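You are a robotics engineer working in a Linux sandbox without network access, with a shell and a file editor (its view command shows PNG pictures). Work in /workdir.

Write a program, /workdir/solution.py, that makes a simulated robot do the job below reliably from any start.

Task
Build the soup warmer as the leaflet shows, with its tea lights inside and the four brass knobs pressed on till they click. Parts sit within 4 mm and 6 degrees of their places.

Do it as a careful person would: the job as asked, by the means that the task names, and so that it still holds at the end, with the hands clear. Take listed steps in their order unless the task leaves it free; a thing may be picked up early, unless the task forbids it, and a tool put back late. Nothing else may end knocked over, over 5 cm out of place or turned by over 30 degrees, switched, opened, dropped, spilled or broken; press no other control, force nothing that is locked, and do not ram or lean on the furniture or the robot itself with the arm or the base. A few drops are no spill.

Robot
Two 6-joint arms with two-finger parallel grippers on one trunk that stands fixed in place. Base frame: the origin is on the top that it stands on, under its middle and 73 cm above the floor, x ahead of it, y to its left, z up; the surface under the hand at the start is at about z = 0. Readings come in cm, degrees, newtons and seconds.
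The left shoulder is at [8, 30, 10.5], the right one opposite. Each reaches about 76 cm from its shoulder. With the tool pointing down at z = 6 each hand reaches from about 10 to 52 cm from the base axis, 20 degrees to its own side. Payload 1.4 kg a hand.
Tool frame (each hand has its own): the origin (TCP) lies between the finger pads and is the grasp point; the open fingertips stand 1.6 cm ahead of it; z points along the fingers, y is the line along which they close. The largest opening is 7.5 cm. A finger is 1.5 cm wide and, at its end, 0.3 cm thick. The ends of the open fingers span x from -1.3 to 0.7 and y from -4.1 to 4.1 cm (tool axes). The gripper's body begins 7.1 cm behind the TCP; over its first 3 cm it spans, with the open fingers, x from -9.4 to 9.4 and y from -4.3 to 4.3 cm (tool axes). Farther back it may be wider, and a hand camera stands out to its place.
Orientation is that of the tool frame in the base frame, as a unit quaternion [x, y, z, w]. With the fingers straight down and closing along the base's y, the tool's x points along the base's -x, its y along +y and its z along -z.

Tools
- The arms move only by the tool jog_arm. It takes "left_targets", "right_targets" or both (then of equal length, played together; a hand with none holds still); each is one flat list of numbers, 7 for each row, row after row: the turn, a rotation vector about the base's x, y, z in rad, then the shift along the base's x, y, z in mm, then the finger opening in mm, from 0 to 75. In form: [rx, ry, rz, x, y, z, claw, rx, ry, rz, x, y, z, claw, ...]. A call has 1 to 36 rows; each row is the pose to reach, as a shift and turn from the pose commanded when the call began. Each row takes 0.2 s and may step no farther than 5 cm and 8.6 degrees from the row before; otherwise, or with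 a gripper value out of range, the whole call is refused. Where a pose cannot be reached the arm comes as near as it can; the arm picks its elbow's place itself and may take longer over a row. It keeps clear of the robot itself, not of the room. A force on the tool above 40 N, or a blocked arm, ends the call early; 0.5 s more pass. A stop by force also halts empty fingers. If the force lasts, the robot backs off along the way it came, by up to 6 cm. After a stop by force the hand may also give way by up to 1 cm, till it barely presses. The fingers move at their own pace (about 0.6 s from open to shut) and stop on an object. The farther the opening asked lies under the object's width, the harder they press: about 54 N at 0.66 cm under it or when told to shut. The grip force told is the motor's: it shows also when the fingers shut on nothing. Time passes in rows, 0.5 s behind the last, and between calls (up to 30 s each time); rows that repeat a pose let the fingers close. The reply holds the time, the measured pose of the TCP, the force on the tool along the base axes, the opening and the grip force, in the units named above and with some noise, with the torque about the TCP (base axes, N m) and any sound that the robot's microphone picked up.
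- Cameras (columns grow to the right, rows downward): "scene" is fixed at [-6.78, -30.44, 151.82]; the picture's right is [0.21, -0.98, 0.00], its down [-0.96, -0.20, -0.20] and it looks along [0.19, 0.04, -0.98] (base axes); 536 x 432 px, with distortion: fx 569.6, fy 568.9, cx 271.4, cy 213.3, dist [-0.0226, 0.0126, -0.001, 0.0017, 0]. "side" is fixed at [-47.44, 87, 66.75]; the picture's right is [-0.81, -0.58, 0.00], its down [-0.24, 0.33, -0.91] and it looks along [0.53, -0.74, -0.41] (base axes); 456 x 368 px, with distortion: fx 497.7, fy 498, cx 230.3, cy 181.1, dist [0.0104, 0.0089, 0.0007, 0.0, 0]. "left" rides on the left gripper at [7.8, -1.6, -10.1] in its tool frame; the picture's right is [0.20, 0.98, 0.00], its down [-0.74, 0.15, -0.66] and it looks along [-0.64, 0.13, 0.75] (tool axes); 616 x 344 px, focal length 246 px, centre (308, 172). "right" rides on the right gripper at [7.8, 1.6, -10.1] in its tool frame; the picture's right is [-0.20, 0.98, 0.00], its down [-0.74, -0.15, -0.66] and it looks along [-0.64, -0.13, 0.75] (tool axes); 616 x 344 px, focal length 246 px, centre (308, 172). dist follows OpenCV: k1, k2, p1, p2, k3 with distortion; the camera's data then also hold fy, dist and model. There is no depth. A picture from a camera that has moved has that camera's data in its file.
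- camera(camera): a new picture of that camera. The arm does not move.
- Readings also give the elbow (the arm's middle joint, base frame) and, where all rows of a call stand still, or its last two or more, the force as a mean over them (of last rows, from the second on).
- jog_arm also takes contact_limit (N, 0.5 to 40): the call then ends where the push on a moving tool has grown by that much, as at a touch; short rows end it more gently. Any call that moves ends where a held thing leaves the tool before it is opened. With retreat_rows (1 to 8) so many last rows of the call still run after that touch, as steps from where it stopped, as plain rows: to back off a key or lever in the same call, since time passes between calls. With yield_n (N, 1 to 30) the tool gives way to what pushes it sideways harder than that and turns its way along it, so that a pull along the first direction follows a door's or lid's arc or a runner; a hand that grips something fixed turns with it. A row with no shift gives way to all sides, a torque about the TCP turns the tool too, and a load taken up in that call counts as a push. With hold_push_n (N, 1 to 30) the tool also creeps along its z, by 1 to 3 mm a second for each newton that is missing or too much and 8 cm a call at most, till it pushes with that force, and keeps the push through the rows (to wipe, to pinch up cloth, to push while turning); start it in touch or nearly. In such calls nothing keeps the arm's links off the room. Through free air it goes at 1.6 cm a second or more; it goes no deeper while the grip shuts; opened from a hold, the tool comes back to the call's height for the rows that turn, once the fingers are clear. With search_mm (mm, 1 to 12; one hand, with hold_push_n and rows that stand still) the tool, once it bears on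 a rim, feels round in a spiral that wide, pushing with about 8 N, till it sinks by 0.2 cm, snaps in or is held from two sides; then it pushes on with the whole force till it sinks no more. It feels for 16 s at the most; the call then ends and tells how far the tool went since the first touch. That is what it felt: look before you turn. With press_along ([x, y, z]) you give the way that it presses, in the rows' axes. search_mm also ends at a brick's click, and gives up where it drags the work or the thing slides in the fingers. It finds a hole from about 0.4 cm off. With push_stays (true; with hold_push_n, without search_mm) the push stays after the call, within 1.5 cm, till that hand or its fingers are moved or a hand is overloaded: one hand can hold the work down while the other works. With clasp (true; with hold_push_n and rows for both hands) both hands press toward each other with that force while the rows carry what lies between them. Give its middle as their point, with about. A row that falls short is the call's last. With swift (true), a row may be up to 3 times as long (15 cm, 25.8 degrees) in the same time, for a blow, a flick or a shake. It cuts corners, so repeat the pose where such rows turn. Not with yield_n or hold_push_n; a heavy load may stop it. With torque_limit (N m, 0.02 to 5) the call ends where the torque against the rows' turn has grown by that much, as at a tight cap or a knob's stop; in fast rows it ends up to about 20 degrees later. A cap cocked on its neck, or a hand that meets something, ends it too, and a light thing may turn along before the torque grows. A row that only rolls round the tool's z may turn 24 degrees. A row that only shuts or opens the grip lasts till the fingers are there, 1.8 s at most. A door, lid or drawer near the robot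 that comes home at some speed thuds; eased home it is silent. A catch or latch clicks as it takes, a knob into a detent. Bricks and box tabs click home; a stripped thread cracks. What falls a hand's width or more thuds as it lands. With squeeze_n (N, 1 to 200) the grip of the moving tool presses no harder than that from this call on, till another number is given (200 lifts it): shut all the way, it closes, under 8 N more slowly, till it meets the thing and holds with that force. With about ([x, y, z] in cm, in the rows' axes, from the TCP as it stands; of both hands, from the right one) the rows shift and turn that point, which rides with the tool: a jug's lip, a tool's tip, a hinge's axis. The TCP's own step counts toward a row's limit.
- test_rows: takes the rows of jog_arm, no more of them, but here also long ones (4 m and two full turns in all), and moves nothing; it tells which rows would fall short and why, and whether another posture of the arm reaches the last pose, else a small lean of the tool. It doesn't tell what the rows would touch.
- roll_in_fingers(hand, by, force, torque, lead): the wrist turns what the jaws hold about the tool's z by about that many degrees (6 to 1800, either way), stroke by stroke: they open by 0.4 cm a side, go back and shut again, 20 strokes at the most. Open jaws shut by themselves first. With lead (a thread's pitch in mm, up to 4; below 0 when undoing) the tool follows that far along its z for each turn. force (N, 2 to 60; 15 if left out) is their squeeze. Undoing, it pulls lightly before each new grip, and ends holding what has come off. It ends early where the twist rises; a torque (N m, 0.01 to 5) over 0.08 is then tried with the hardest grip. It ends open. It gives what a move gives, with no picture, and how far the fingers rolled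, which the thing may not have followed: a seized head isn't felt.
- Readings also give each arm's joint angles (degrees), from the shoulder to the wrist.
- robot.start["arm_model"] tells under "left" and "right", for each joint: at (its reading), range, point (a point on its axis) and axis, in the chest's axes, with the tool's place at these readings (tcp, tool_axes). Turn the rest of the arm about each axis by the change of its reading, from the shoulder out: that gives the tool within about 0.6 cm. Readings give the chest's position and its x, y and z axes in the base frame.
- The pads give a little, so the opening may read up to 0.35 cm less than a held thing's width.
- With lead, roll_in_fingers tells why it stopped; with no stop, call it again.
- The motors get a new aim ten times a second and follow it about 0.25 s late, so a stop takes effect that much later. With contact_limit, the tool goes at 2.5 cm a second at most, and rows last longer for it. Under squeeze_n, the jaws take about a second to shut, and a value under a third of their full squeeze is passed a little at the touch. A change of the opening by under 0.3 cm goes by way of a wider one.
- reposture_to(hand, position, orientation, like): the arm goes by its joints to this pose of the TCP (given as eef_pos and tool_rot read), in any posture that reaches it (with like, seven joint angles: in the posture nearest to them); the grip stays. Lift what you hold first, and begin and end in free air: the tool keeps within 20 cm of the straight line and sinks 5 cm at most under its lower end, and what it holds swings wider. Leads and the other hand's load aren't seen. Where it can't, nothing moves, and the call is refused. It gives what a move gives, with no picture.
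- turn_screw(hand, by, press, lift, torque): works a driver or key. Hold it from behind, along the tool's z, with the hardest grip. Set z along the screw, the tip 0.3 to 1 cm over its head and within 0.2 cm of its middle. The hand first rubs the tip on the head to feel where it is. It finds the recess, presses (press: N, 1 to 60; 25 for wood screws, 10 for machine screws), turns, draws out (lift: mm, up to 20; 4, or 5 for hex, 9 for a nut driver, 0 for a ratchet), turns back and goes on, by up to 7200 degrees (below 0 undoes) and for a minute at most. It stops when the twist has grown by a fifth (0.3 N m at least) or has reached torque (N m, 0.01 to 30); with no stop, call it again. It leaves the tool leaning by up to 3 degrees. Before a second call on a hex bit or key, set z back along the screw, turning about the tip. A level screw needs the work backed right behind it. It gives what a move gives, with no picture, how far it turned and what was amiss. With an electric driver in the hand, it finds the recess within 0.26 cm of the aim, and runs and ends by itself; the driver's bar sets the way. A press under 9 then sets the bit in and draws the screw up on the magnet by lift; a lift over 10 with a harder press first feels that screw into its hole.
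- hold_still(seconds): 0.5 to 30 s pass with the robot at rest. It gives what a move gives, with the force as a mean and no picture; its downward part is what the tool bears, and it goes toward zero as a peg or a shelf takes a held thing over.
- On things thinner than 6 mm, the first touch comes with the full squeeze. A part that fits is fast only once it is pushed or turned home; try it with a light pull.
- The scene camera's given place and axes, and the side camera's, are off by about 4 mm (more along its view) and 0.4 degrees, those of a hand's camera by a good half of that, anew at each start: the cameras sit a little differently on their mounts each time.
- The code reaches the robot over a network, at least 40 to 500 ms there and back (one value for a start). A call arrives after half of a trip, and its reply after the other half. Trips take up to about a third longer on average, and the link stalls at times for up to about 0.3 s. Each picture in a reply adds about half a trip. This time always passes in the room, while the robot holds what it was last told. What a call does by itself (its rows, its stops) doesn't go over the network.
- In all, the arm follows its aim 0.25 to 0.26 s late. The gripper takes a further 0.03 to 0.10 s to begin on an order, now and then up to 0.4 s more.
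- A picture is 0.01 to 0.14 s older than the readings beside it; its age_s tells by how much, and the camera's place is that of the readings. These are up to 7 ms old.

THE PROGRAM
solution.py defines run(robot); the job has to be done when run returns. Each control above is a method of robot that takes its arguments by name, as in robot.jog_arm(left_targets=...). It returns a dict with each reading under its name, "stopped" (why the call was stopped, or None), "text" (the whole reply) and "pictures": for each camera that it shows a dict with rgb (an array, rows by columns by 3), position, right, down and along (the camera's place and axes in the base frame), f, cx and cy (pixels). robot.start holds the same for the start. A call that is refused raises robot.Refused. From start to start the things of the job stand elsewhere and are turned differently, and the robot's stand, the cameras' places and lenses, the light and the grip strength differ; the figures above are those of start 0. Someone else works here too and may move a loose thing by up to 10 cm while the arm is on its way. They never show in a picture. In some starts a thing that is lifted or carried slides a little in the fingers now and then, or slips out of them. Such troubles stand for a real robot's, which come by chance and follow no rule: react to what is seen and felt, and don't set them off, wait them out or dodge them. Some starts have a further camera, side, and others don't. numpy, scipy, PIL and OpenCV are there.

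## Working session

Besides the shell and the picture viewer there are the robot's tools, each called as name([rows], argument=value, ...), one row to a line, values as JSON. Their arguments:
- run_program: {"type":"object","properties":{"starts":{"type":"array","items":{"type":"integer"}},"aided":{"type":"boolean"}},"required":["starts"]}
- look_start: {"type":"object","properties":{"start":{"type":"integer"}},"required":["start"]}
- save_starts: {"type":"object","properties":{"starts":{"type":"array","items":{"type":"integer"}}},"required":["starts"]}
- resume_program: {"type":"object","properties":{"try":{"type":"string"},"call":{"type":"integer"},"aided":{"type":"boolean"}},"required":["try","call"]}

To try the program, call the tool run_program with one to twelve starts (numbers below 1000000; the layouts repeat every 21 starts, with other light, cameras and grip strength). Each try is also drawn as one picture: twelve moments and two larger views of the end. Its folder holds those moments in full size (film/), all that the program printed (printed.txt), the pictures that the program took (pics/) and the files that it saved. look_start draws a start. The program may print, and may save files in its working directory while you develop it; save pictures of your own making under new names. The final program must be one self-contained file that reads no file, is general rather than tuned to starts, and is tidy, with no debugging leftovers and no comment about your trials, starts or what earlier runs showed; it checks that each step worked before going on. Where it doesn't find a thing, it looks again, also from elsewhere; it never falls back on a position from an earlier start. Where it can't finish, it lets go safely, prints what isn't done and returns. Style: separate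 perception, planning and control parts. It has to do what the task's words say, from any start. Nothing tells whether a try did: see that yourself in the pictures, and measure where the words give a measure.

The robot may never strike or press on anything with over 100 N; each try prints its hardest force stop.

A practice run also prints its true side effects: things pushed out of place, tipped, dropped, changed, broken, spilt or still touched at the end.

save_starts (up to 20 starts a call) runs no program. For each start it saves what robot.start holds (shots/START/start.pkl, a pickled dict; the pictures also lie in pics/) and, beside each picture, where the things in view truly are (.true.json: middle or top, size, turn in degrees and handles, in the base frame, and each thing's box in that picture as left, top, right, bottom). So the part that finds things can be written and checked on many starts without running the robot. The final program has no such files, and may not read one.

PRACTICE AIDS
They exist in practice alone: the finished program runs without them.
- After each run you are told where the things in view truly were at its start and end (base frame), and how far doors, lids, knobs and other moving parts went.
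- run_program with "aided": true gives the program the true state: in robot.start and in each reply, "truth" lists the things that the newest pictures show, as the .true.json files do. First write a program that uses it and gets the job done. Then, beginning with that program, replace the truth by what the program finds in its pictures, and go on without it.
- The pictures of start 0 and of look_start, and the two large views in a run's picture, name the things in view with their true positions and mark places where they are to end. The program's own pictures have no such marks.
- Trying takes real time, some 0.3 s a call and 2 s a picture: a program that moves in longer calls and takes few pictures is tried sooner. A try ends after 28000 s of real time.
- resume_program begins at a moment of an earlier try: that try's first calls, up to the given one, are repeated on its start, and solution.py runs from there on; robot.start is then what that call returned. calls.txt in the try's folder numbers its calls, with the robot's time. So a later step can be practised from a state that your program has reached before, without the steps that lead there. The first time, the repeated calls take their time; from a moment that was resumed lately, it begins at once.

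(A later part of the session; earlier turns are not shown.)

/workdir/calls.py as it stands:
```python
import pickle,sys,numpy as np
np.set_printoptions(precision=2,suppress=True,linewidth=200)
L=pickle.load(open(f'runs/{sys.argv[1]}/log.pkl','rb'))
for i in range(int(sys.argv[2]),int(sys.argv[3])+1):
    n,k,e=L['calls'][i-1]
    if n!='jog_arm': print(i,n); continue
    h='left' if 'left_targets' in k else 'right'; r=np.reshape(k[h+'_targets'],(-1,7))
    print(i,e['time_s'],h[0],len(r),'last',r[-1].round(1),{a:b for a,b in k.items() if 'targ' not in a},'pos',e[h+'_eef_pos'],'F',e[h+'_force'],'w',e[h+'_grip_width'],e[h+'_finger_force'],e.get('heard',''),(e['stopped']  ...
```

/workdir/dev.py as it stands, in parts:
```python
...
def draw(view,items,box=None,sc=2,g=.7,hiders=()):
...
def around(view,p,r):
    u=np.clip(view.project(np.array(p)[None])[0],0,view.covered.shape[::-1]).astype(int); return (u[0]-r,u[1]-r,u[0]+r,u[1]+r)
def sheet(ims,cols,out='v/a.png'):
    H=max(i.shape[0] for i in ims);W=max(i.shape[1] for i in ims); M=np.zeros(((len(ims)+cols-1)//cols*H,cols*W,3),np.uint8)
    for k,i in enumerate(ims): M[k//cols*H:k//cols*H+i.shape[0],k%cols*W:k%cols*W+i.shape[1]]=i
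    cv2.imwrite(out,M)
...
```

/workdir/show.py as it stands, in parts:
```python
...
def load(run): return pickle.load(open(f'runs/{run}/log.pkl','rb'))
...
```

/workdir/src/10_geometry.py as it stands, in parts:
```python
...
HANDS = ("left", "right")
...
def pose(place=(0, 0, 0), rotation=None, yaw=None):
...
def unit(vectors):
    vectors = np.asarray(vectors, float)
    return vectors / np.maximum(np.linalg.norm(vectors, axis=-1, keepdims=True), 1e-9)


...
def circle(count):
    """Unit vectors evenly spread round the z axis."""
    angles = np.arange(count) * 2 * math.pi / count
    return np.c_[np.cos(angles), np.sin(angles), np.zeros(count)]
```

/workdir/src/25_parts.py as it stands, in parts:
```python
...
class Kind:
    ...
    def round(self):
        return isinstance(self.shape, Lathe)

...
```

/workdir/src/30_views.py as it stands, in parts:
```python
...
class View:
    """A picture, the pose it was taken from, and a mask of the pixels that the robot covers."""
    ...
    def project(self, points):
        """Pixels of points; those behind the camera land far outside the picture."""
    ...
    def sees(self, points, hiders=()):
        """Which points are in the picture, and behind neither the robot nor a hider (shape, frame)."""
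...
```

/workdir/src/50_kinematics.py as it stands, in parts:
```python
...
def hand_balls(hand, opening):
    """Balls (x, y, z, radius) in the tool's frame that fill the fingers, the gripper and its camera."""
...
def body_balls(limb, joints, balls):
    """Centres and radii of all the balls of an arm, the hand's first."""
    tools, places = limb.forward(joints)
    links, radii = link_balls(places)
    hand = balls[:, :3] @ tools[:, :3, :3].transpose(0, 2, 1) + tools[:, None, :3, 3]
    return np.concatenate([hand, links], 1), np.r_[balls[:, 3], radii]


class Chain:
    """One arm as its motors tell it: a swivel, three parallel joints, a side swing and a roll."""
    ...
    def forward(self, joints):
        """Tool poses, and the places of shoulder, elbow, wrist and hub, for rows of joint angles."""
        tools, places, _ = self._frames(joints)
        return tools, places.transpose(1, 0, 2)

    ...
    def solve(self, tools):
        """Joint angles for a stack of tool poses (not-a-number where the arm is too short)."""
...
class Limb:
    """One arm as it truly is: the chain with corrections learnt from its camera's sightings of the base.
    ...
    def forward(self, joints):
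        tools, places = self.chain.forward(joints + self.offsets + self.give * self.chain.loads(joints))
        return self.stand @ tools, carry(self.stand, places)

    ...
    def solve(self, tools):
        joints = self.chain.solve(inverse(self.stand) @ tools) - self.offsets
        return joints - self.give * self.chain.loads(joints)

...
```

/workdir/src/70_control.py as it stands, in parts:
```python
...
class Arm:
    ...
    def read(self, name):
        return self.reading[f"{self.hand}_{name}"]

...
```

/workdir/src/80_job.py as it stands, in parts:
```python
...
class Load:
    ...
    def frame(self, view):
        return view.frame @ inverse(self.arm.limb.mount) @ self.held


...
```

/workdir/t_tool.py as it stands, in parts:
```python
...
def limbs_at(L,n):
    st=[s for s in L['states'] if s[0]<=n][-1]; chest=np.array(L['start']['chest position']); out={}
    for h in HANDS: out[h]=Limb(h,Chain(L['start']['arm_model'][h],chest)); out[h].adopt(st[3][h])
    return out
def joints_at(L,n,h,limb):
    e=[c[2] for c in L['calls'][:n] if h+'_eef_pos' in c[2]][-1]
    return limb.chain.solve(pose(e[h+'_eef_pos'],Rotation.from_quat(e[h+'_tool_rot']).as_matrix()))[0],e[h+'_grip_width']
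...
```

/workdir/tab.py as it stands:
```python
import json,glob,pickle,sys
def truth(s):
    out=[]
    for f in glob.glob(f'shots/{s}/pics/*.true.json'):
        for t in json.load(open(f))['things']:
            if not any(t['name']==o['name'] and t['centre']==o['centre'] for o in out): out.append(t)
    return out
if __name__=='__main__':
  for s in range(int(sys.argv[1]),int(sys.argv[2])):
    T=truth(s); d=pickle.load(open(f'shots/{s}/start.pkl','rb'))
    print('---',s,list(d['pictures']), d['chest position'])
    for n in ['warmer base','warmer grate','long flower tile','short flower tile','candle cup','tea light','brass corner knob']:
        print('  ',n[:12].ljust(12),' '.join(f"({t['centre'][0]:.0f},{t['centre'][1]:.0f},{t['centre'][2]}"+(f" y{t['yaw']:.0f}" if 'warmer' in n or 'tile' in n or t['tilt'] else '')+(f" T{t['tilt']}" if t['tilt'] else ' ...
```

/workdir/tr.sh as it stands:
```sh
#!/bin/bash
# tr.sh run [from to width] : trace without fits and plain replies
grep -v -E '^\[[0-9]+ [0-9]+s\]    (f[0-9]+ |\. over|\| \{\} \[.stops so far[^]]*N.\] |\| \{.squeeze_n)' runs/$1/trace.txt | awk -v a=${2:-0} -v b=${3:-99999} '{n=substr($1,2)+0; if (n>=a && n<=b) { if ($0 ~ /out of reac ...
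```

View /workdir/runs/016_start6/film.png

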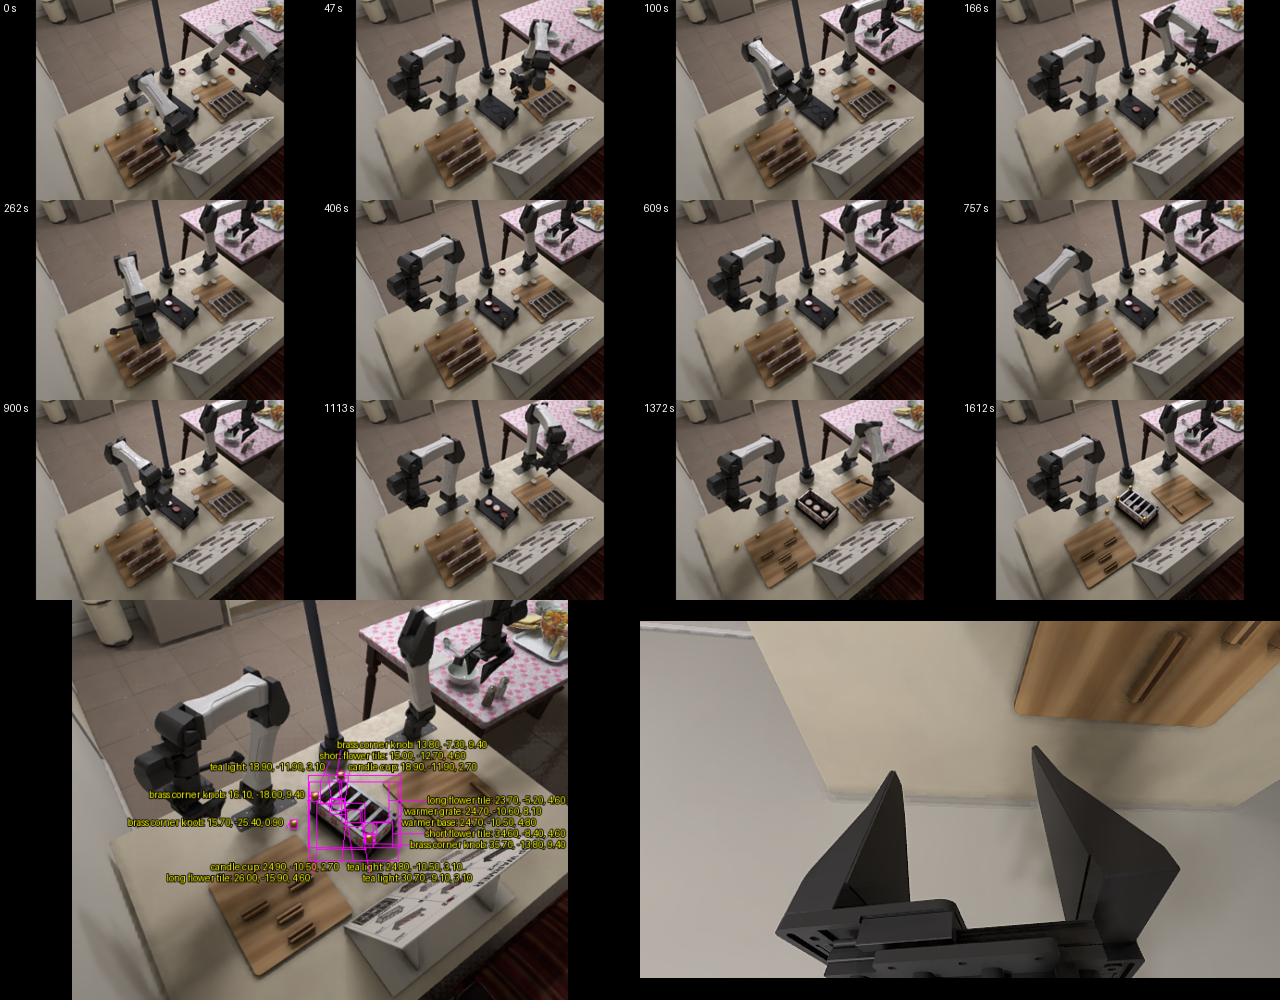

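```bash
cd /workdir; ./tr.sh 016_start8 600 1200 140 | grep -v '^\[[0-9]*\] \. in' | grep -v -E 'confirm|\? ' | head -70; python3 tab.py 8 9
```

```text
[605] -> truth [8.8, -43.3, 1.1] y-93.0 T87 knob[19.9 -53.4 0.8]T180r+0.19 knob[8.7 -43.7 1.1]T86r+0.15 knob[14.1 -24.5 1.7]T0 knob[42.6 -35
[605] examine knob[14.1 -24.5 1.7]T0 right
[611] -> truth [14.2, -24.6, 1.8] y-140.0 T0 knob[19.9 -53.4 0.8]T180r+0.19 knob[8.7 -43.7 1.1]T86r+0.15 knob[14. -25.1 1.7]T0r-0.41 knob[42
[611] examine knob[42.6 -35.6 0.8]T0 right
[617] -> truth [48.6, -37.4, 0.9] y165.0 T0 knob[19.9 -53.4 0.8]T180r+0.19 knob[8.7 -43.7 1.1]T86r+0.15 knob[14. -25.1 1.7]T0r-0.41
[617] pick right knob[14. -25.1 1.7]T0r c2.8 ->1 [29.3 -15.9 9.4]T0 pitch25
[629] seat 1
[646] | {'hold_push_n': 20, 'press_along': [0, 0, -1]} [] [-7.0, 5.7, 17.8] 2.04 60.1
[647] | {'hold_push_n': 2, 'press_along': [0, 0, -1]} [] [-5.4, 1.3, 5.8] 2.04 60.5
[648] | {'hold_push_n': 28, 'press_along': [0, 0, -1]} ['heard: snap'] [-11.1, 7.0, 26.5] 2.04 60.3
[649] | {'hold_push_n': 2, 'press_along': [0, 0, -1]} [] [-8.6, -0.2, 7.1] 2.04 59.7
[652] -> truth [29.1, -15.5, 9.4] y12.0 T0 SEATED
[652] pick right knob[8.7 -43.7 1.1]T86r c3.6 ->2 [39.6 4.2 9.4]T0 pitch36
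[665] seat 2
[682] | {'hold_push_n': 20, 'press_along': [0, 0, -1], 'search_mm': 3} ['the right tool went since the first touch: [-0.19, -0.25, -1.15]', 
[684] | {'hold_push_n': 20, 'press_along': [0, 0, -1]} ['heard: snap'] [-13.2, -11.2, 15.0] 2.1 59.8
[685] | {'hold_push_n': 2, 'press_along': [0, 0, -1]} [] [-10.1, -9.2, 6.2] 2.1 60.5
[688] -> truth [39.6, 4.7, 9.4] y-24.0 T0 SEATED
[688] pick right knob[19.9 -53.4 0.8]T180r c7.9 ->None [15. -3. 1.2]T90 pitch40
[692] | {} ['the right forearm leant on something, up to 17 N', 'stopped in row 3 (right hand): the arm was blocked; the commanded pose is n
[692] TROUBLE the right arm stopped in row 3 (right hand): the arm was blocked; the commanded pose is now the measured one
[692] recover
[693] pick right knob[19.9 -53.4 0.8]T180r c7.9 ->None [15. -3. 1.2]T90 pitch40
[695] | {} ['the right forearm leant on something, up to 16 N', 'stopped in row 3 (right hand): the arm was blocked; the commanded pose is n
[695] TROUBLE the right arm stopped in row 3 (right hand): the arm was blocked; the commanded pose is now the measured one
[695] recover
[696] pick right knob[19.9 -53.4 0.8]T180r c7.9 ->None [15. -3. 1.2]T90 pitch40
[698] | {} ['the right forearm leant on something, up to 18 N', 'stopped in row 4 (right hand): the arm was blocked; the commanded pose is n
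[698] TROUBLE the right arm stopped in row 4 (right hand): the arm was blocked; the commanded pose is now the measured one
[698] recover
[699] pick right knob[19.9 -53.4 0.8]T180r c7.9 ->None [15. -3. 1.2]T90 pitch40
[701] | {} ['the right forearm leant on something, up to 15 N', 'stopped in row 4 (right hand): the arm was blocked; the commanded pose is n
[701] TROUBLE the right arm stopped in row 4 (right hand): the arm was blocked; the commanded pose is now the measured one
[701] recover
[702] pick right knob[19.9 -53.4 0.8]T180r c7.9 ->None [15. -3. 1.2]T90 pitch40
[704] | {} ['the right forearm leant on something, up to 26 N', 'stopped in row 5 (right hand): the arm was blocked; the commanded pose is n
[704] TROUBLE the right arm stopped in row 5 (right hand): the arm was blocked; the commanded pose is now the measured one
[704] recover
[705] | {} ['the right forearm leant on something, up to 7 N'] [1.3, 0.1, -2.3] 3.76 0.0
[705] pick right knob[19.9 -53.4 0.8]T180r c7.9 ->None [15. -3. 1.2]T90 pitch40
[707] | {} ['the right forearm leant on something, up to 15 N', 'stopped in row 4 (right hand): the arm was blocked; the commanded pose is n
[707] TROUBLE the right arm stopped in row 4 (right hand): the arm was blocked; the commanded pose is now the measured one
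[707] recover
[708] pick right knob[19.9 -53.4 0.8]T180r c7.9 ->None [15. -3. 1.2]T90 pitch40
[710] | {} ['the right forearm leant on something, up to 15 N', 'stopped in row 4 (right hand): the arm was blocked; the commanded pose is n
[710] TROUBLE the right arm stopped in row 4 (right hand): the arm was blocked; the commanded pose is now the measured one
--- 8 ['scene', 'right', 'left', 'side'] [0.01, 0.01, 10.51]
   warmer base  (34,-5,4.8 y-89)
   warmer grate (34,26,2.4 y-90)
   long flower  (39,-36,3.7 y-90) (34,-36,3.7 y-90)
   short flower (28,-29,3.7 y-90) (28,-42,3.7 y-90)
   candle cup   (20,5,0.9) (20,46,0.9) (22,-11,0.9)
   tea light    (-0,11,0.9) (7,10,0.9) (39,10,0.9)
   brass corner (43,-34,1.3 y131 T32) (14,-25,1.8) (20,-53,0.9 y-24 T180) (9,-43,1.1 y-93 T87)
```

```bash
cd /workdir; ./tr.sh 016_start9 120 1200 140 | grep -v -E 'confirm|\? ' | head -70; python3 tab.py 9 10
```

```text
[124] . in [0. 0.5 0.7 0.1 0.1 -0.2] -0.15 0.07
[127] -> truth [33.2, 5.7, 2.7] y-148.0 T0 SEATED
[127] examine cup[18.6 -2.6 0.8]T0 right
[137] -> truth [18.6, -2.6, 0.9] y-65.0 T0 cup[18.1 -2.2 0.9]T0r+0.04
[137] pick right cup[18.1 -2.2 0.9]T0r c1.5 ->1 [33.3 -5.6 2.6]T0 pitch5
[148] seat 1
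[160] . in [-0.8 0.5 -0.5 0.1 0.1 -0.1] -0.15 -0.05
[163] -> truth [33.6, -6.4, 2.7] y-63.0 T0 SEATED
[163] examine tl[21.3 5.5 0.8]T0 left
[174] -> truth [21.5, 5.0, 0.9] y14.0 T0 tl[21.2 5.5 0.8]T0l+0.09 tl[16.5 18.1 0.8]T0 tl[16.5 35.5 0.8]T0
[174] pick left tl[21.2 5.5 0.8]T0l c2.1 ->2 [32.9 6.2 3. ]T0 pitch0
[183] seat 2
[200] . in [3.5 0. 12.7 -0.3 0.1 -0. ] 0.65 1.27
[213] . in [0.5 -0.1 10.2 -0.2 0.2 -0.3] 0.65 1.02
[216] -> truth [33.1, 5.6, 3.1] y45.0 T0 SEATED
[216] examine tl[16.5 18.1 0.8]T0 left
[223] -> truth [17.2, 17.3, 1.3] y171.0 T15 tl[16.8 17.8 1.2]T16l+0.00 tl[16.5 35.5 0.8]T0
[223] pick left tl[16.8 17.8 1.2]T16l c2.3 ->0 [33. 0.4 3. ]T0 pitch16
[233] seat 0
[249] . in [1.4 -0.2 11.1 -0.5 0.3 -0.2] 0.65 1.11
[256] . in [2.3 -0.9 11.6 -0.3 -0.2 -0.1] 0.65 1.16
[267] . in [1.9 -0.9 11.9 -0.2 0.2 -0.1] 0.65 1.19
[279] . in [1.9 0.2 11.8 -0.6 0.4 -0.2] 0.65 1.18
[290] . in [1.5 1.4 12. -0.1 -0.1 -0. ] 0.65 1.2
[303] . in [2.5 -1.2 12. -0.2 0.2 -0.1] 0.65 1.2
[314] . in [-0.6 0.4 12.1 -0.2 0.1 -0.2] 0.65 1.21
[327] . in [4.1 -1.7 14.7 -0.9 0.3 -0.1] 0.65 1.47
[341] . in [1. -1.5 12. -0.4 0.5 -0.2] 0.65 1.2
[356] . in [0.1 1.6 12. -0.1 0.3 -0.1] 0.65 1.2
[359] TROUBLE a tl does not go into its seat
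[359] -> truth [33.5, -0.5, 5.1] y80.0 T1 NOT
[359] recover
[360] set_down
[367] examine tl[15. -6. 0.9]T0l left
[373] -> truth [15.3, -6.4, 0.9] y108.0 T0 tl[15. -6. 0.8]T0l+0.09 tl[16.5 35.5 0.8]T0
[373] examine tl[15. -6. 0.8]T0l right
[383] -> truth [15.3, -6.4, 0.9] y108.0 T0 tl[14.9 -6. 0.8]T0r-0.01 tl[16.5 35.5 0.8]T0
[383] pick right tl[14.9 -6. 0.8]T0r c2.1 ->1 [33.3 -5.8 2.9]T0 pitch0
[393] seat 1
[404] . in [-0.3 -0.4 7.7 -0.2 0.1 -0.3] 0.65 0.77
[407] -> truth [33.5, -6.5, 3.1] y80.0 T0 SEATED
[407] examine tl[16.5 35.5 0.8]T0 left
[416] -> truth [17.6, 34.0, 1.4] y179.0 T18 tl[16.8 34.3 1.1]T16l+0.00
[416] TROUBLE a tl lies where it cannot be gripped
[416] recover
[417] TROUBLE a tl lies where it cannot be gripped
[417] recover
[418] TROUBLE a tl lies where it cannot be gripped
[418] recover
[418] TROUBLE a tl lies where it cannot be gripped
[418] recover
[418] TROUBLE a tl lies where it cannot be gripped
[418] recover
[418] TROUBLE a tl lies where it cannot be gripped
--- 9 ['scene', 'right', 'left', 'side'] [-0.0, -0.0, 10.5]
   warmer base  (34,-0,4.8 y-88)
   warmer grate (39,30,2.4 y-90)
   long flower  (44,-30,3.7 y-90) (39,-30,3.7 y-90)
   short flower (33,-24,3.7 y-90) (33,-37,3.7 y-90)
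   candle cup   (28,40,1.8) (28,30,1.8) (19,-3,0.9)
   tea light    (22,5,0.9) (18,34,1.4 y179 T18) (17,17,1.3 y171 T15)
   brass corner (24,-13,0.9 y-70 T180) (52,-25,0.9) (12,6,0.9) (14,-25,0.9)
```

```bash
cd /workdir; cat t_tool.py; python3 t_tool.py 016_start8 right 688 690 691 692 693 695 698 704; python3 calls.py 016_start8 689 693 | cut -c1-250; ls runs/016_start8/film; python3 - <<'E'
import cv2,glob,numpy as np
fs=sorted(glob.glob('/workdir/runs/016_start8/film/*.png')); print([cv2.imread(f).shape for f in fs[-3:]])
E
```

```text
exec(open('show.py').read())
def limbs_at(L,n):
    st=[s for s in L['states'] if s[0]<=n][-1]; chest=np.array(L['start']['chest position']); out={}
    for h in HANDS: out[h]=Limb(h,Chain(L['start']['arm_model'][h],chest)); out[h].adopt(st[3][h])
    return out
def joints_at(L,n,h,limb):
    e=[c[2] for c in L['calls'][:n] if h+'_eef_pos' in c[2]][-1]
    return limb.chain.solve(pose(e[h+'_eef_pos'],Rotation.from_quat(e[h+'_tool_rot']).as_matrix()))[0],e[h+'_grip_width']
if __name__=='__main__' and sys.argv[0].endswith('t_tool.py'):
    L=load(sys.argv[1]); h=sys.argv[2]
    for n in map(int,sys.argv[3:]):
        l=limbs_at(L,n)[h]; q,w=joints_at(L,n,h,l); T=l.tool(q); c,r=body_balls(l,q[None],hand_balls(h,w)); i=(c[0,:,2]-r).argmin()
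        print(n,(q/DEG).round(0),'tcp',T[:3,3].round(2),'z',T[:3,2].round(2),'x',T[:3,0].round(2),'lowest',i,(c[0,i]-UP*r[i]).round(2))
688 [ 51.   7. 118.  -5. 106.  13.] tcp [38.62  3.09 11.23] z [ 0.74  0.45 -0.5 ] x [-0.44 -0.24 -0.86] lowest 85 [  7.77 -28.75   5.61]
690 [ 41. -14. 104.  38.  83.  32.] tcp [30.98 -3.88 24.37] z [ 0.52  0.58 -0.62] x [-0.77  0.01 -0.64] lowest 85 [  8.03 -29.     5.61]
691 [-79.  18. 112.  65.  58.  54.] tcp [ 22.71 -52.39   6.07] z [ 0.47  0.32 -0.82] x [0.57 0.6  0.56] lowest 0 [ 21.67 -50.81   4.23]
692 [-81.  18. 112.  66.  58.  54.] tcp [ 22.02 -52.59   6.06] z [ 0.49  0.33 -0.81] x [0.59 0.55 0.58] lowest 0 [ 21.05 -50.91   4.27]
693 [-81.  15. 108.  73.  58.  55.] tcp [ 21.97 -52.38   9.39] z [ 0.49  0.33 -0.81] x [0.6  0.55 0.59] lowest 85 [  6.83 -32.28   5.6 ]
695 [-82.  16. 108.  72.  58.  55.] tcp [ 21.38 -52.71   9.  ] z [ 0.5   0.32 -0.8 ] x [0.61 0.53 0.59] lowest 85 [  6.77 -32.28   5.6 ]
698 [-84.  15. 107.  76.  57.  55.] tcp [ 20.66 -53.02  10.45] z [ 0.52  0.31 -0.8 ] x [0.63 0.5  0.6 ] lowest 85 [  6.7  -32.29   5.6 ]
704 [-88.  14. 105.  79.  57.  55.] tcp [ 19.45 -53.54  11.79] z [ 0.54  0.3  -0.79] x [0.65 0.44 0.62] lowest 85 [  6.59 -32.3    5.6 ]
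689 test_rows
690 989.1 r 8 last [  0.3   0.4  -0.  -77.3 -73.7 131.6  38. ] {} pos [30.81, -3.14, 24.92] F [-0.3, 0.3, -1.6] w 3.76 0.0  
691 994.6 r 24 last [   1.2    1.2   -1.9  -82.1 -494.4 -188.8   38. ] {} pos [22.46, -52.65, 6.17] F [1.3, 3.4, 0.0] w 3.76 0.1  
692 995.8 r 4 last [  0.1  -0.   -0.2 -36.5 -15.   -6.5  38. ] {} pos [21.74, -52.86, 6.16] F [0.9, -0.1, -0.6] w 3.76 0.1  stopped in row 3 (right hand): the arm was blocked
693 997.2 r 4 last [ 0.   0.  -0.  -1.4  2.6 35.2 38. ] {} pos [21.73, -52.6, 9.51] F [-0.8, 0.0, -0.8] w 3.76 0.1  
00_0s.png
01_37s.png
02_74s.png
03_130s.png
04_182s.png
05_254s.png
06_353s.png
07_486s.png
08_633s.png
09_781s.png
10_915s.png
11_1056s.png
[(400, 640, 3), (400, 640, 3), (400, 640, 3)]
```

View /workdir/runs/016_start8/film.png

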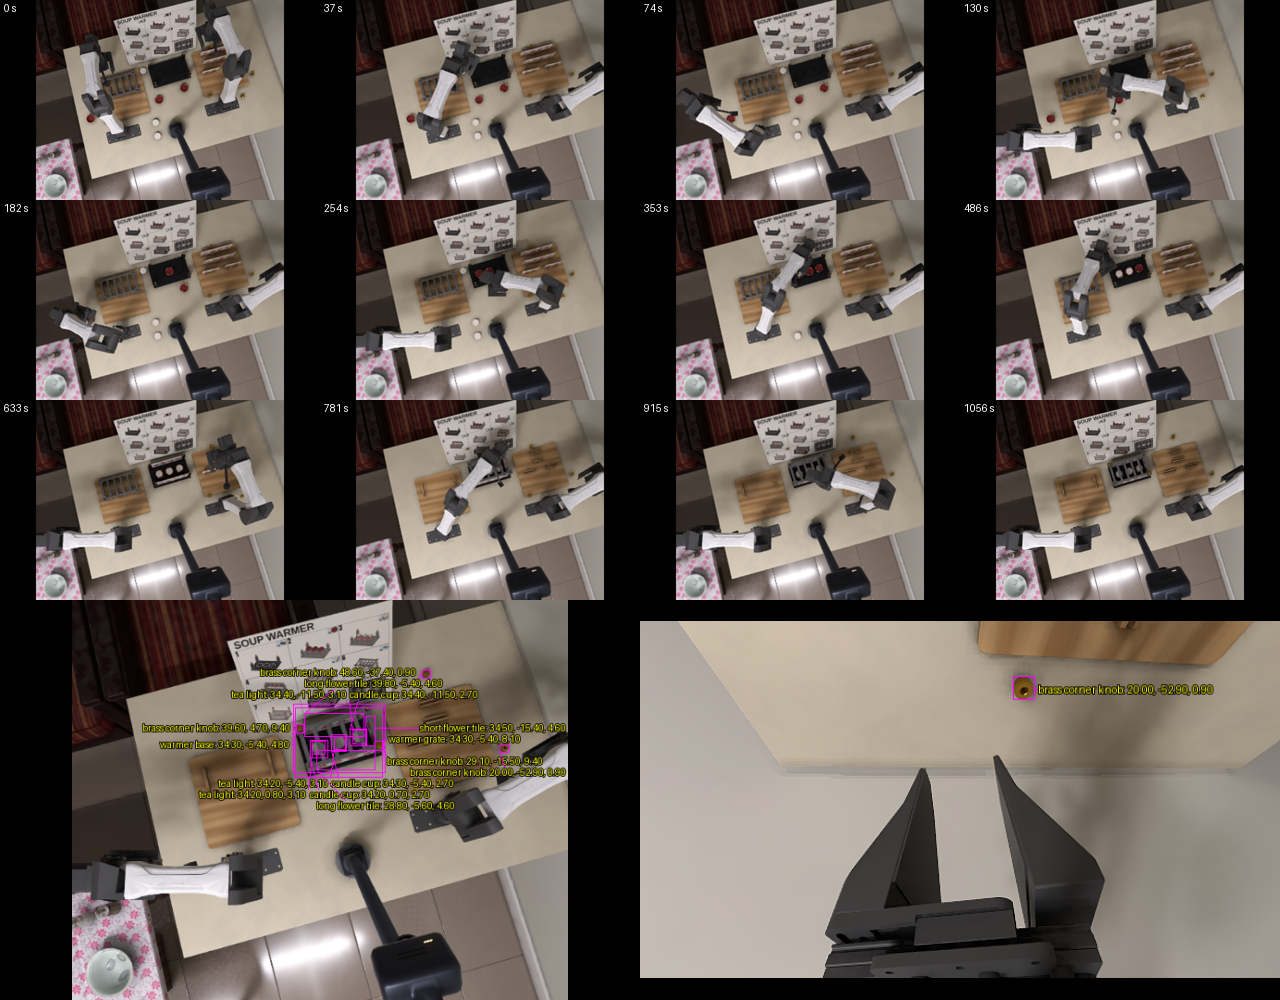

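```bash
cd /workdir; cat > t_x.py <<'E'
exec(open('t_tool.py').read())
L=load('016_start8'); print([s[2]['middle'] for s in L['states']][-1], L['states'][-1][2]['base'][:3,3])
for n in (691,692,695,698,701,704,705):
    l=limbs_at(L,n)['right']; q,w=joints_at(L,n,'right',l); T,P=l.forward(q[None]); c,r=body_balls(l,q[None],hand_balls('right',w)); i=(c[0,:,1]-r).argmin()
    print(n,P[0].round(1).tolist(),i-len(r),(c[0,i,1]-r[i]).round(1))
E
python3 t_x.py; grep -h "leant\|lean" runs/01[0-6]*/trace.txt | cut -c1-110 | awk '{$1="";$2="";print}' | sort | uniq -c | sort -rn | head; grep -l "leant" runs/01[0-6]*/trace.txt; cat runs/016_start8/printed.txt | tail -5
```

```text
[28.17 -5.54  0.  ] [34.37 -5.93  0.  ]
691 [[6.9, -32.3, 10.6], [8.2, -40.3, 35.7], [12.6, -62.3, 24.4], [12.3, -60.4, 17.2]] -2 -66.3
692 [[6.8, -32.3, 10.6], [7.9, -40.5, 35.7], [11.5, -62.6, 24.0], [11.3, -60.4, 17.0]] -2 -66.6
695 [[6.8, -32.3, 10.6], [7.4, -39.3, 36.0], [10.6, -62.6, 26.8], [10.4, -60.4, 19.8]] -2 -66.6
698 [[6.7, -32.3, 10.6], [7.1, -38.9, 36.2], [9.5, -62.7, 28.1], [9.3, -60.4, 21.1]] -2 -66.7
701 [[6.7, -32.3, 10.6], [6.9, -38.5, 36.3], [8.9, -62.7, 29.7], [8.8, -60.4, 22.7]] -2 -66.7
704 [[6.6, -32.3, 10.6], [6.5, -38.7, 36.2], [7.6, -62.8, 29.1], [7.6, -60.4, 22.2]] -2 -66.8
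705 [[6.6, -32.3, 10.6], [6.5, -38.1, 36.4], [7.3, -62.9, 32.2], [7.3, -60.4, 25.2]] -2 -66.9
      3   | {} ['the right forearm leant on something, up to 15 N', 'stopped in row 4 (right hand): the a
      1   | {} ['the right forearm leant on something, up to 7 N'] [1.3, 0.1, -2.3] 3.76 0.0
      1   | {} ['the right forearm leant on something, up to 26 N', 'stopped in row 5 (right hand): the a
      1   | {} ['the right forearm leant on something, up to 18 N', 'stopped in row 4 (right hand): the a
      1   | {} ['the right forearm leant on something, up to 17 N', 'stopped in row 3 (right hand): the ar
      1   | {} ['the right forearm leant on something, up to 16 N', 'stopped in row 3 (right hand): the a
      1   | {} ['the left forearm leant on something, up to 6 N', 'head pan, tilt: [-17.8, 62.2]'] [1.7, 1.
      1   | {} ['the left forearm leant on something, up to 5 N'] [-0.3, -1.4, 0.3] 7.46 0.0
runs/011_start5/trace.txt
runs/011_start8/trace.txt
runs/016_start8/trace.txt
Not done, because the right arm stopped in row 4 (right hand): the arm was blocked; the commanded pose is now the measured one. Still to be fitted: 2 x knob.
seated 13 calls 712 time 1055.5 cpu 206 | 692 the right arm stopped in row 3 (right hand): the arm was blo | 695 the right arm stopped in row 3 (right hand): the arm was blo | 698 the right arm stopped in row 4 (right hand): the arm was blo | 701 the right arm stopped in row 4 (rig
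```

View /workdir/runs/016_start8/pics/000_side.png

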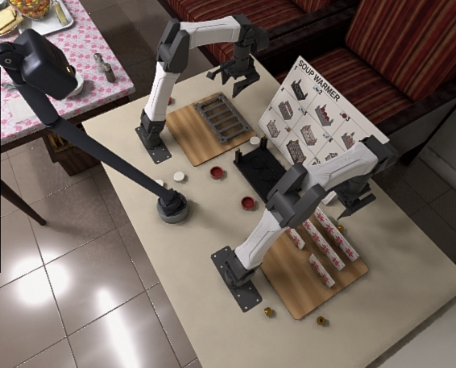

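```bash
cd /workdir; cat > t_x.py <<'E'
exec(open('t_tool.py').read())
ims=[]
for s in (8,0,2,4,6,10,12,14,20,22,25,28,31,33,36):
    st=pickle.load(open(f'shots/{s}/start.pkl','rb'))
    if 'side' not in st['pictures']: continue
    v=View(st['pictures']['side']); 
    for h in HANDS:
        l=Limb(h,Chain(st['arm_model'][h],np.array(st['chest position']))); q=l.chain.solve(pose(st[h+'_eef_pos'],Rotation.from_quat(st[h+'_tool_rot']).as_matrix()))
        T,P=l.forward(q); c,r=body_balls(l,q,hand_balls(h,7.5)); c=c[0]
        if abs(unit(P[0,2]-v.eye)[1])<.6 or not v.sees(P[0,2:3]).all() or len(ims)>=6: continue
        box=around(v,(P[0,2]+P[0,3])/2,70); sc=3; im=draw(v,[],box,sc,.6)
        for p,ri in list(zip(c,r))[-20:]:
            u=(v.project(p[None])[0]-box[:2]+.5)*sc; cv2.circle(im,tuple(u.astype(int).tolist()),int(ri*v.focal[0]/((p-v.eye)@v.frame[:3,2])*sc),(0,255,0),1)
        ims.append(im)
sheet(ims,3)
E
python3 t_x.py
```

```text
(no output)
```

View /workdir/v/a.png

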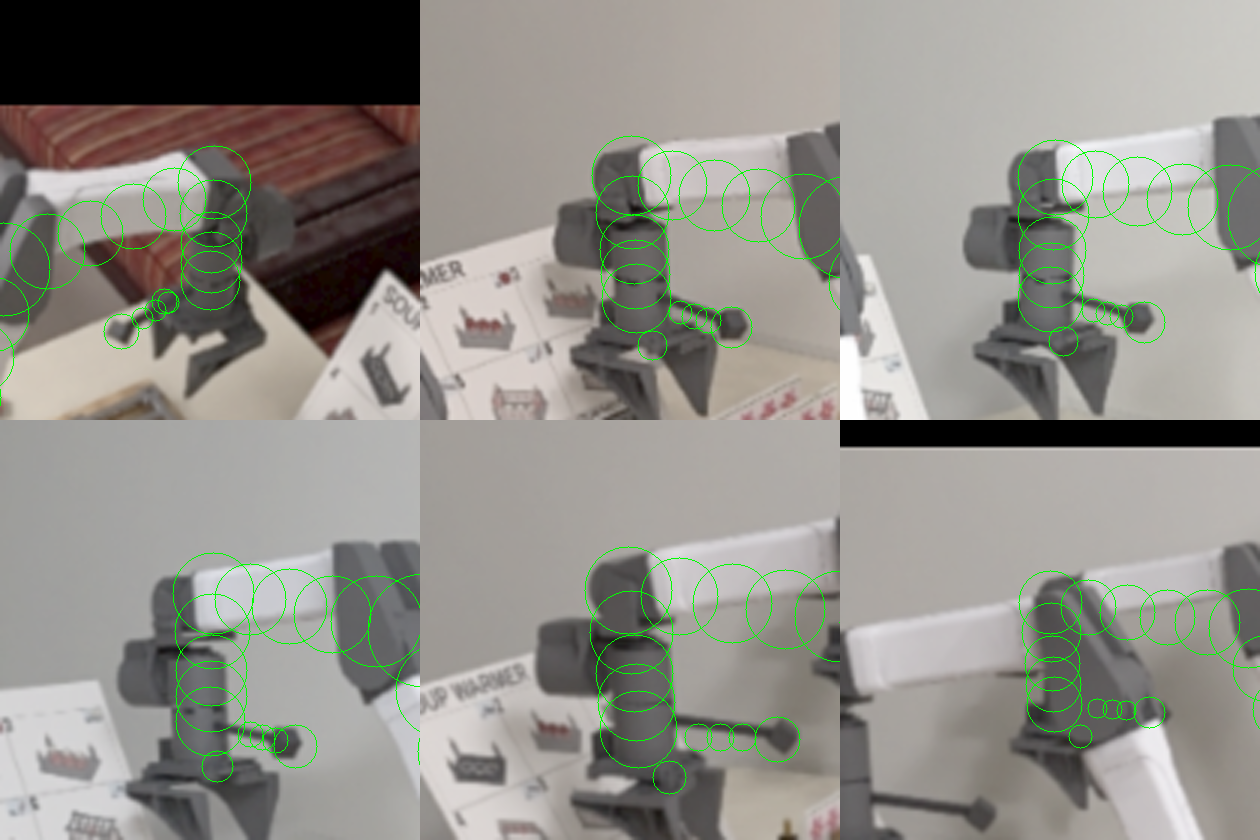

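```bash
cd /workdir; cat t_in.py; python3 t_in.py 016_start9 195 360 | head -40; grep -E "^\[(23[0-9]|24[0-9]) " runs/016_start9/trace.txt | grep " f[0-9]" | cut -c1-140
```

```text
exec(open('show.py').read())
# t_in.py run a b : estimated and true offsets of the held part from its seat
TN={'CUP':'candle cup','LIGHT':'tea light','KNOB':'brass corner knob','LONG_TILE':'long flower tile','SHORT_TILE':'short flower tile','GRATE':'warmer grate'}
run=sys.argv[1]; L=load(run); a,b=int(sys.argv[2]),int(sys.argv[3]); fs={}
for i,f in enumerate(L['fits']): fs.setdefault(f['n'],[]).append((i,f))
for n in range(a,b):
    if n in fs and len(fs[n])>2 and fs[n][2][1]['shape']=='BASE' and fs[n][0][1]['axes'] is not None:
        sh=fs[n][0][1]['shape']; kind=globals()[sh+'S']; T=L['calls'][n-1][2]['truth']; k1,k2=[f['F'] for _,f in fs[n][:2]]; B=fs[n][-1][1]['F']; K=(k2 if k2[1]>k1[1]+.1 else k1)
        tb=[t for c in L['calls'][:n] for t in c[2].get('truth',[]) if t['name']=='warmer base'][-1]; tb=pose((*tb['centre'][:2],0),yaw=tb['yaw']*DEG)
        tk=min([t for t in T if t['name']==TN[sh]],key=lambda t:norm(np.array(t['centre'])-K[0][:3,3]))
        e=min([K[0][:3,3]-(B[0]@s)[:3,3] for s in kind.seats],key=norm); t=min([tk['centre']-(tb@s)[:3,3] for s in kind.seats],key=norm)
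        v=fs[n][0][1]['views'][0][1]; tool=v@inverse(MOUNTS[fs[n][0][1]['views'][0][0][1]])
        print(n,'f',fs[n][0][0],'est',(e*10).round(1),'true',(t*10).round(0),'T',tk['tilt'],'ray',unit(K[0][:3,3]-v[:3,3]).round(1),'held',(inverse(tool)@K[0])[:3,3].round(2),f'{K[1]:.2f} {K[2]} B {B[1]:.2f} {B[2]}')
200 f 87 est [-0.1  3.4 12.7] true [-2.  4. 13.] T 3 ray [ 0.5 -0.3 -0.8] held [-0.31  0.27  1.57] 0.97 52 B 0.93 313
203 f 90 est [ 1.8 -0.6 16.6] true [ 0.  0. 18.] T 3 ray [ 0.5 -0.3 -0.8] held [-0.32  0.27  1.58] 0.96 52 B 0.93 337
208 f 93 est [-1.2  1.6 15.9] true [-3.  2. 16.] T 3 ray [ 0.5 -0.3 -0.8] held [-0.33  0.28  1.6 ] 0.98 52 B 0.92 341
213 f 96 est [ 0.1  0.5 10.2] true [-2.  1. 11.] T 3 ray [ 0.5 -0.3 -0.8] held [-0.34  0.27  1.6 ] 0.98 52 B 0.92 325
237 f 107 est [-1.7  2.5 34.7] true [-2.  3. 36.] T 2 ray [ 0.2 -0.5 -0.8] held [-0.24  0.25  1.7 ] 0.83 49 B 1.00 108
239 f 110 est [-1.8  1.4 19.3] true [-2.  2. 20.] T 1 ray [ 0.1 -0.5 -0.8] held [-0.25  0.24  1.6 ] 0.97 48 B 1.00 104
242 f 113 est [-0.1 -0.1 15.8] true [-1.  0. 15.] T 2 ray [ 0.1 -0.5 -0.8] held [-0.24  0.24  1.57] 0.99 48 B 1.00 102
249 f 116 est [ 0.2  1.4 11.1] true [ 0.  2. 10.] T 2 ray [ 0.1 -0.5 -0.8] held [-0.22  0.24  1.56] 0.97 48 B 1.00 101
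251 f 119 est [ 0.5  1.3 16.9] true [ 0.  2. 16.] T 3 ray [ 0.1 -0.5 -0.8] held [-0.21  0.24  1.54] 0.99 48 B 1.00 103
252 f 122 est [ 0.5  1.4 17. ] true [ 0.  2. 16.] T 3 ray [ 0.1 -0.5 -0.8] held [-0.2   0.24  1.53] 0.99 48 B 1.00 103
256 f 125 est [ 0.8  2.4 11.6] true [ 0.  2. 10.] T 3 ray [ 0.1 -0.5 -0.8] held [-0.19  0.24  1.52] 0.97 48 B 1.00 102
259 f 128 est [ 1.7 -0.1 18.6] true [ 1.  0. 18.] T 2 ray [ 0.1 -0.5 -0.8] held [-0.19  0.24  1.51] 0.98 47 B 1.00 103
260 f 131 est [ 1.7 -0.  18.7] true [ 1.  0. 18.] T 2 ray [ 0.1 -0.5 -0.8] held [-0.18  0.24  1.51] 0.97 47 B 1.00 103
267 f 134 est [ 0.8  1.9 11.9] true [ 0.  2. 11.] T 2 ray [ 0.1 -0.5 -0.8] held [-0.18  0.24  1.5 ] 0.99 47 B 1.00 101
270 f 137 est [ 0.5  1.3 19. ] true [ 0.  1. 18.] T 2 ray [ 0.1 -0.5 -0.8] held [-0.17  0.24  1.5 ] 1.00 47 B 1.00 103
274 f 140 est [-0.5  2.3 17.1] true [-1.  2. 16.] T 2 ray [ 0.1 -0.5 -0.8] held [-0.17  0.24  1.49] 0.97 47 B 1.00 102
279 f 143 est [-0.2  1.9 11.8] true [-1.  2. 10.] T 2 ray [ 0.1 -0.5 -0.8] held [-0.17  0.24  1.48] 0.99 47 B 1.00 101
282 f 146 est [ 1.6 -0.5 21.5] true [ 1. -1. 20.] T 2 ray [ 0.1 -0.5 -0.8] held [-0.17  0.24  1.49] 0.92 47 B 1.00 104
286 f 149 est [-0.2  1.1 15.3] true [-1.  1. 15.] T 2 ray [ 0.1 -0.5 -0.8] held [-0.17  0.23  1.49] 0.97 46 B 1.00 103
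290 f 152 est [-1.4  1.4 12. ] true [-2.  1. 11.] T 2 ray [ 0.1 -0.5 -0.8] held [-0.16  0.23  1.48] 1.00 46 B 1.00 101
293 f 155 est [ 1.  -1.7 21.6] true [ 0. -2. 20.] T 2 ray [ 0.1 -0.5 -0.8] held [-0.16  0.24  1.48] 0.87 47 B 1.00 104
296 f 158 est [ 0.   3.1 14.7] true [ 0.  3. 13.] T 2 ray [ 0.1 -0.5 -0.8] held [-0.16  0.23  1.48] 0.98 47 B 1.00 102
303 f 161 est [ 1.1  2.6 12. ] true [ 1.  2. 10.] T 1 ray [ 0.1 -0.5 -0.8] held [-0.16  0.24  1.47] 0.99 47 B 1.00 102
306 f 164 est [ 3.  -0.5 21.9] true [ 3. -1. 20.] T 1 ray [ 0.1 -0.5 -0.8] held [-0.16  0.23  1.47] 0.88 47 B 1.00 105
311 f 167 est [ 0.4 -1.8 15.6] true [ 0. -2. 15.] T 2 ray [ 0.1 -0.5 -0.8] held [-0.15  0.23  1.47] 0.99 47 B 1.00 101
314 f 170 est [-0.3 -0.7 12.1] true [-1. -1. 10.] T 2 ray [ 0.1 -0.5 -0.8] held [-0.15  0.23  1.47] 0.99 47 B 1.00 101
317 f 173 est [-0.6 -0.2 17.4] true [-1. -1. 16.] T 2 ray [ 0.1 -0.5 -0.8] held [-0.15  0.23  1.47] 0.99 47 B 1.00 103
320 f 176 est [-1.3  4.2 16.8] true [-2.  4. 15.] T 2 ray [ 0.1 -0.5 -0.8] held [-0.15  0.23  1.47] 0.97 47 B 1.00 102
327 f 179 est [ 1.5  4.2 14.7] true [ 1.  4. 13.] T 1 ray [ 0.1 -0.5 -0.8] held [-0.15  0.23  1.46] 0.97 47 B 1.00 102
331 f 182 est [ 0.3  1.4 16.3] true [ 0.  1. 15.] T 2 ray [ 0.1 -0.5 -0.8] held [-0.15  0.23  1.46] 0.99 47 B 1.00 104
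336 f 185 est [ 0.9  0.5 18. ] true [ 0.  0. 16.] T 1 ray [ 0.1 -0.5 -0.8] held [-0.15  0.23  1.46] 0.99 47 B 1.00 105
341 f 188 est [ 1.5  1.  12. ] true [ 1.  0. 10.] T 1 ray [ 0.1 -0.5 -0.8] held [-0.15  0.23  1.46] 1.00 47 B 1.00 103
344 f 191 est [ 1.6  0.6 18.2] true [ 1.  0. 16.] T 2 ray [ 0.1 -0.5 -0.8] held [-0.15  0.23  1.46] 0.97 47 B 1.00 102
349 f 194 est [-0.8  3.1 16. ] true [-1.  3. 15.] T 2 ray [ 0.1 -0.5 -0.8] held [-0.15  0.23  1.46] 1.00 47 B 1.00 103
356 f 197 est [-1.6  0.  12. ] true [-2. -1. 10.] T 1 ray [ 0.1 -0.5 -0.8] held [-0.15  0.23  1.46] 0.97 47 B 1.00 100
[233 417s]    f105 LIGHT sup 0.95 n49 d1.1 at [16.97 18.1   5.19] T16 moved [ 0.1  0.8  0.5 -0.4 -0.4 -0.1]
[233 417s]    f106 LIGHT sup 0.64 n50 d3.2 at [16.97 18.12  4.97] T11 moved [ 0.1  1.  -1.7 -0.5  5.1 -0.2]
[237 424s]    f107 LIGHT sup 0.83 n49 d1.1 at [32.82  0.48  6.39] T1 moved [-0.4  0.2 -0.3  0.  -0.8 -0. ]
[237 424s]    f108 LIGHT sup 0.81 n49 d2.8 at [32.82  0.44  6.34] T1 moved [-0.4 -0.1 -0.7 -0.2 -0.7  0. ]
[237 424s]    f109 BASE sup 1.00 n108 d0.7 at [32.99  0.23 -0.04] T0 moved [ 0.1 -1.7 -0.4  0.1  0.  -0.2]
[239 426s]    f110 LIGHT sup 0.97 n48 d1.1 at [32.91  0.35  4.81] T2 moved [-0.1 -0.1  1.  -2.  -0.4  0. ]
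[239 426s]    f111 LIGHT sup 0.99 n47 d2.5 at [32.9   0.45  4.93] T1 moved [-0.2  0.9  2.3 -1.1 -0.5  0. ]
[239 426s]    f112 BASE sup 1.00 n104 d0.7 at [33.1   0.21 -0.07] T0 moved [ 1.1 -0.2 -0.7  0.   0.   0.1]
[242 428s]    f113 LIGHT sup 0.99 n48 d1.1 at [33.08  0.31  4.5 ] T0 moved [ 0.   0.1  0.2 -0.1 -0.2  0. ]
[242 428s]    f114 LIGHT sup 0.99 n47 d2.5 at [33.07  0.39  4.6 ] T1 moved [-0.1  0.9  1.3  0.7 -0.2 -0. ]
[242 428s]    f115 BASE sup 1.00 n102 d0.7 at [33.08  0.33 -0.03] T0 moved [-0.2  1.2 -0.3  0.2  0.   0.1]
[249 437s]    f116 LIGHT sup 0.97 n48 d1.1 at [33.19  0.46  3.99] T1 moved [ 0.   0.1  0.2  0.1 -0.1 -0. ]
[249 437s]    f117 LIGHT sup 0.97 n46 d2.6 at [33.18  0.52  4.07] T1 moved [-0.1  0.7  1.   0.9 -0.1 -0. ]
[249 437s]    f118 BASE sup 1.00 n101 d0.7 at [33.17  0.33 -0.08] T0 moved [ 0.9 -0.  -0.8  0.1  0.   0.1]
```

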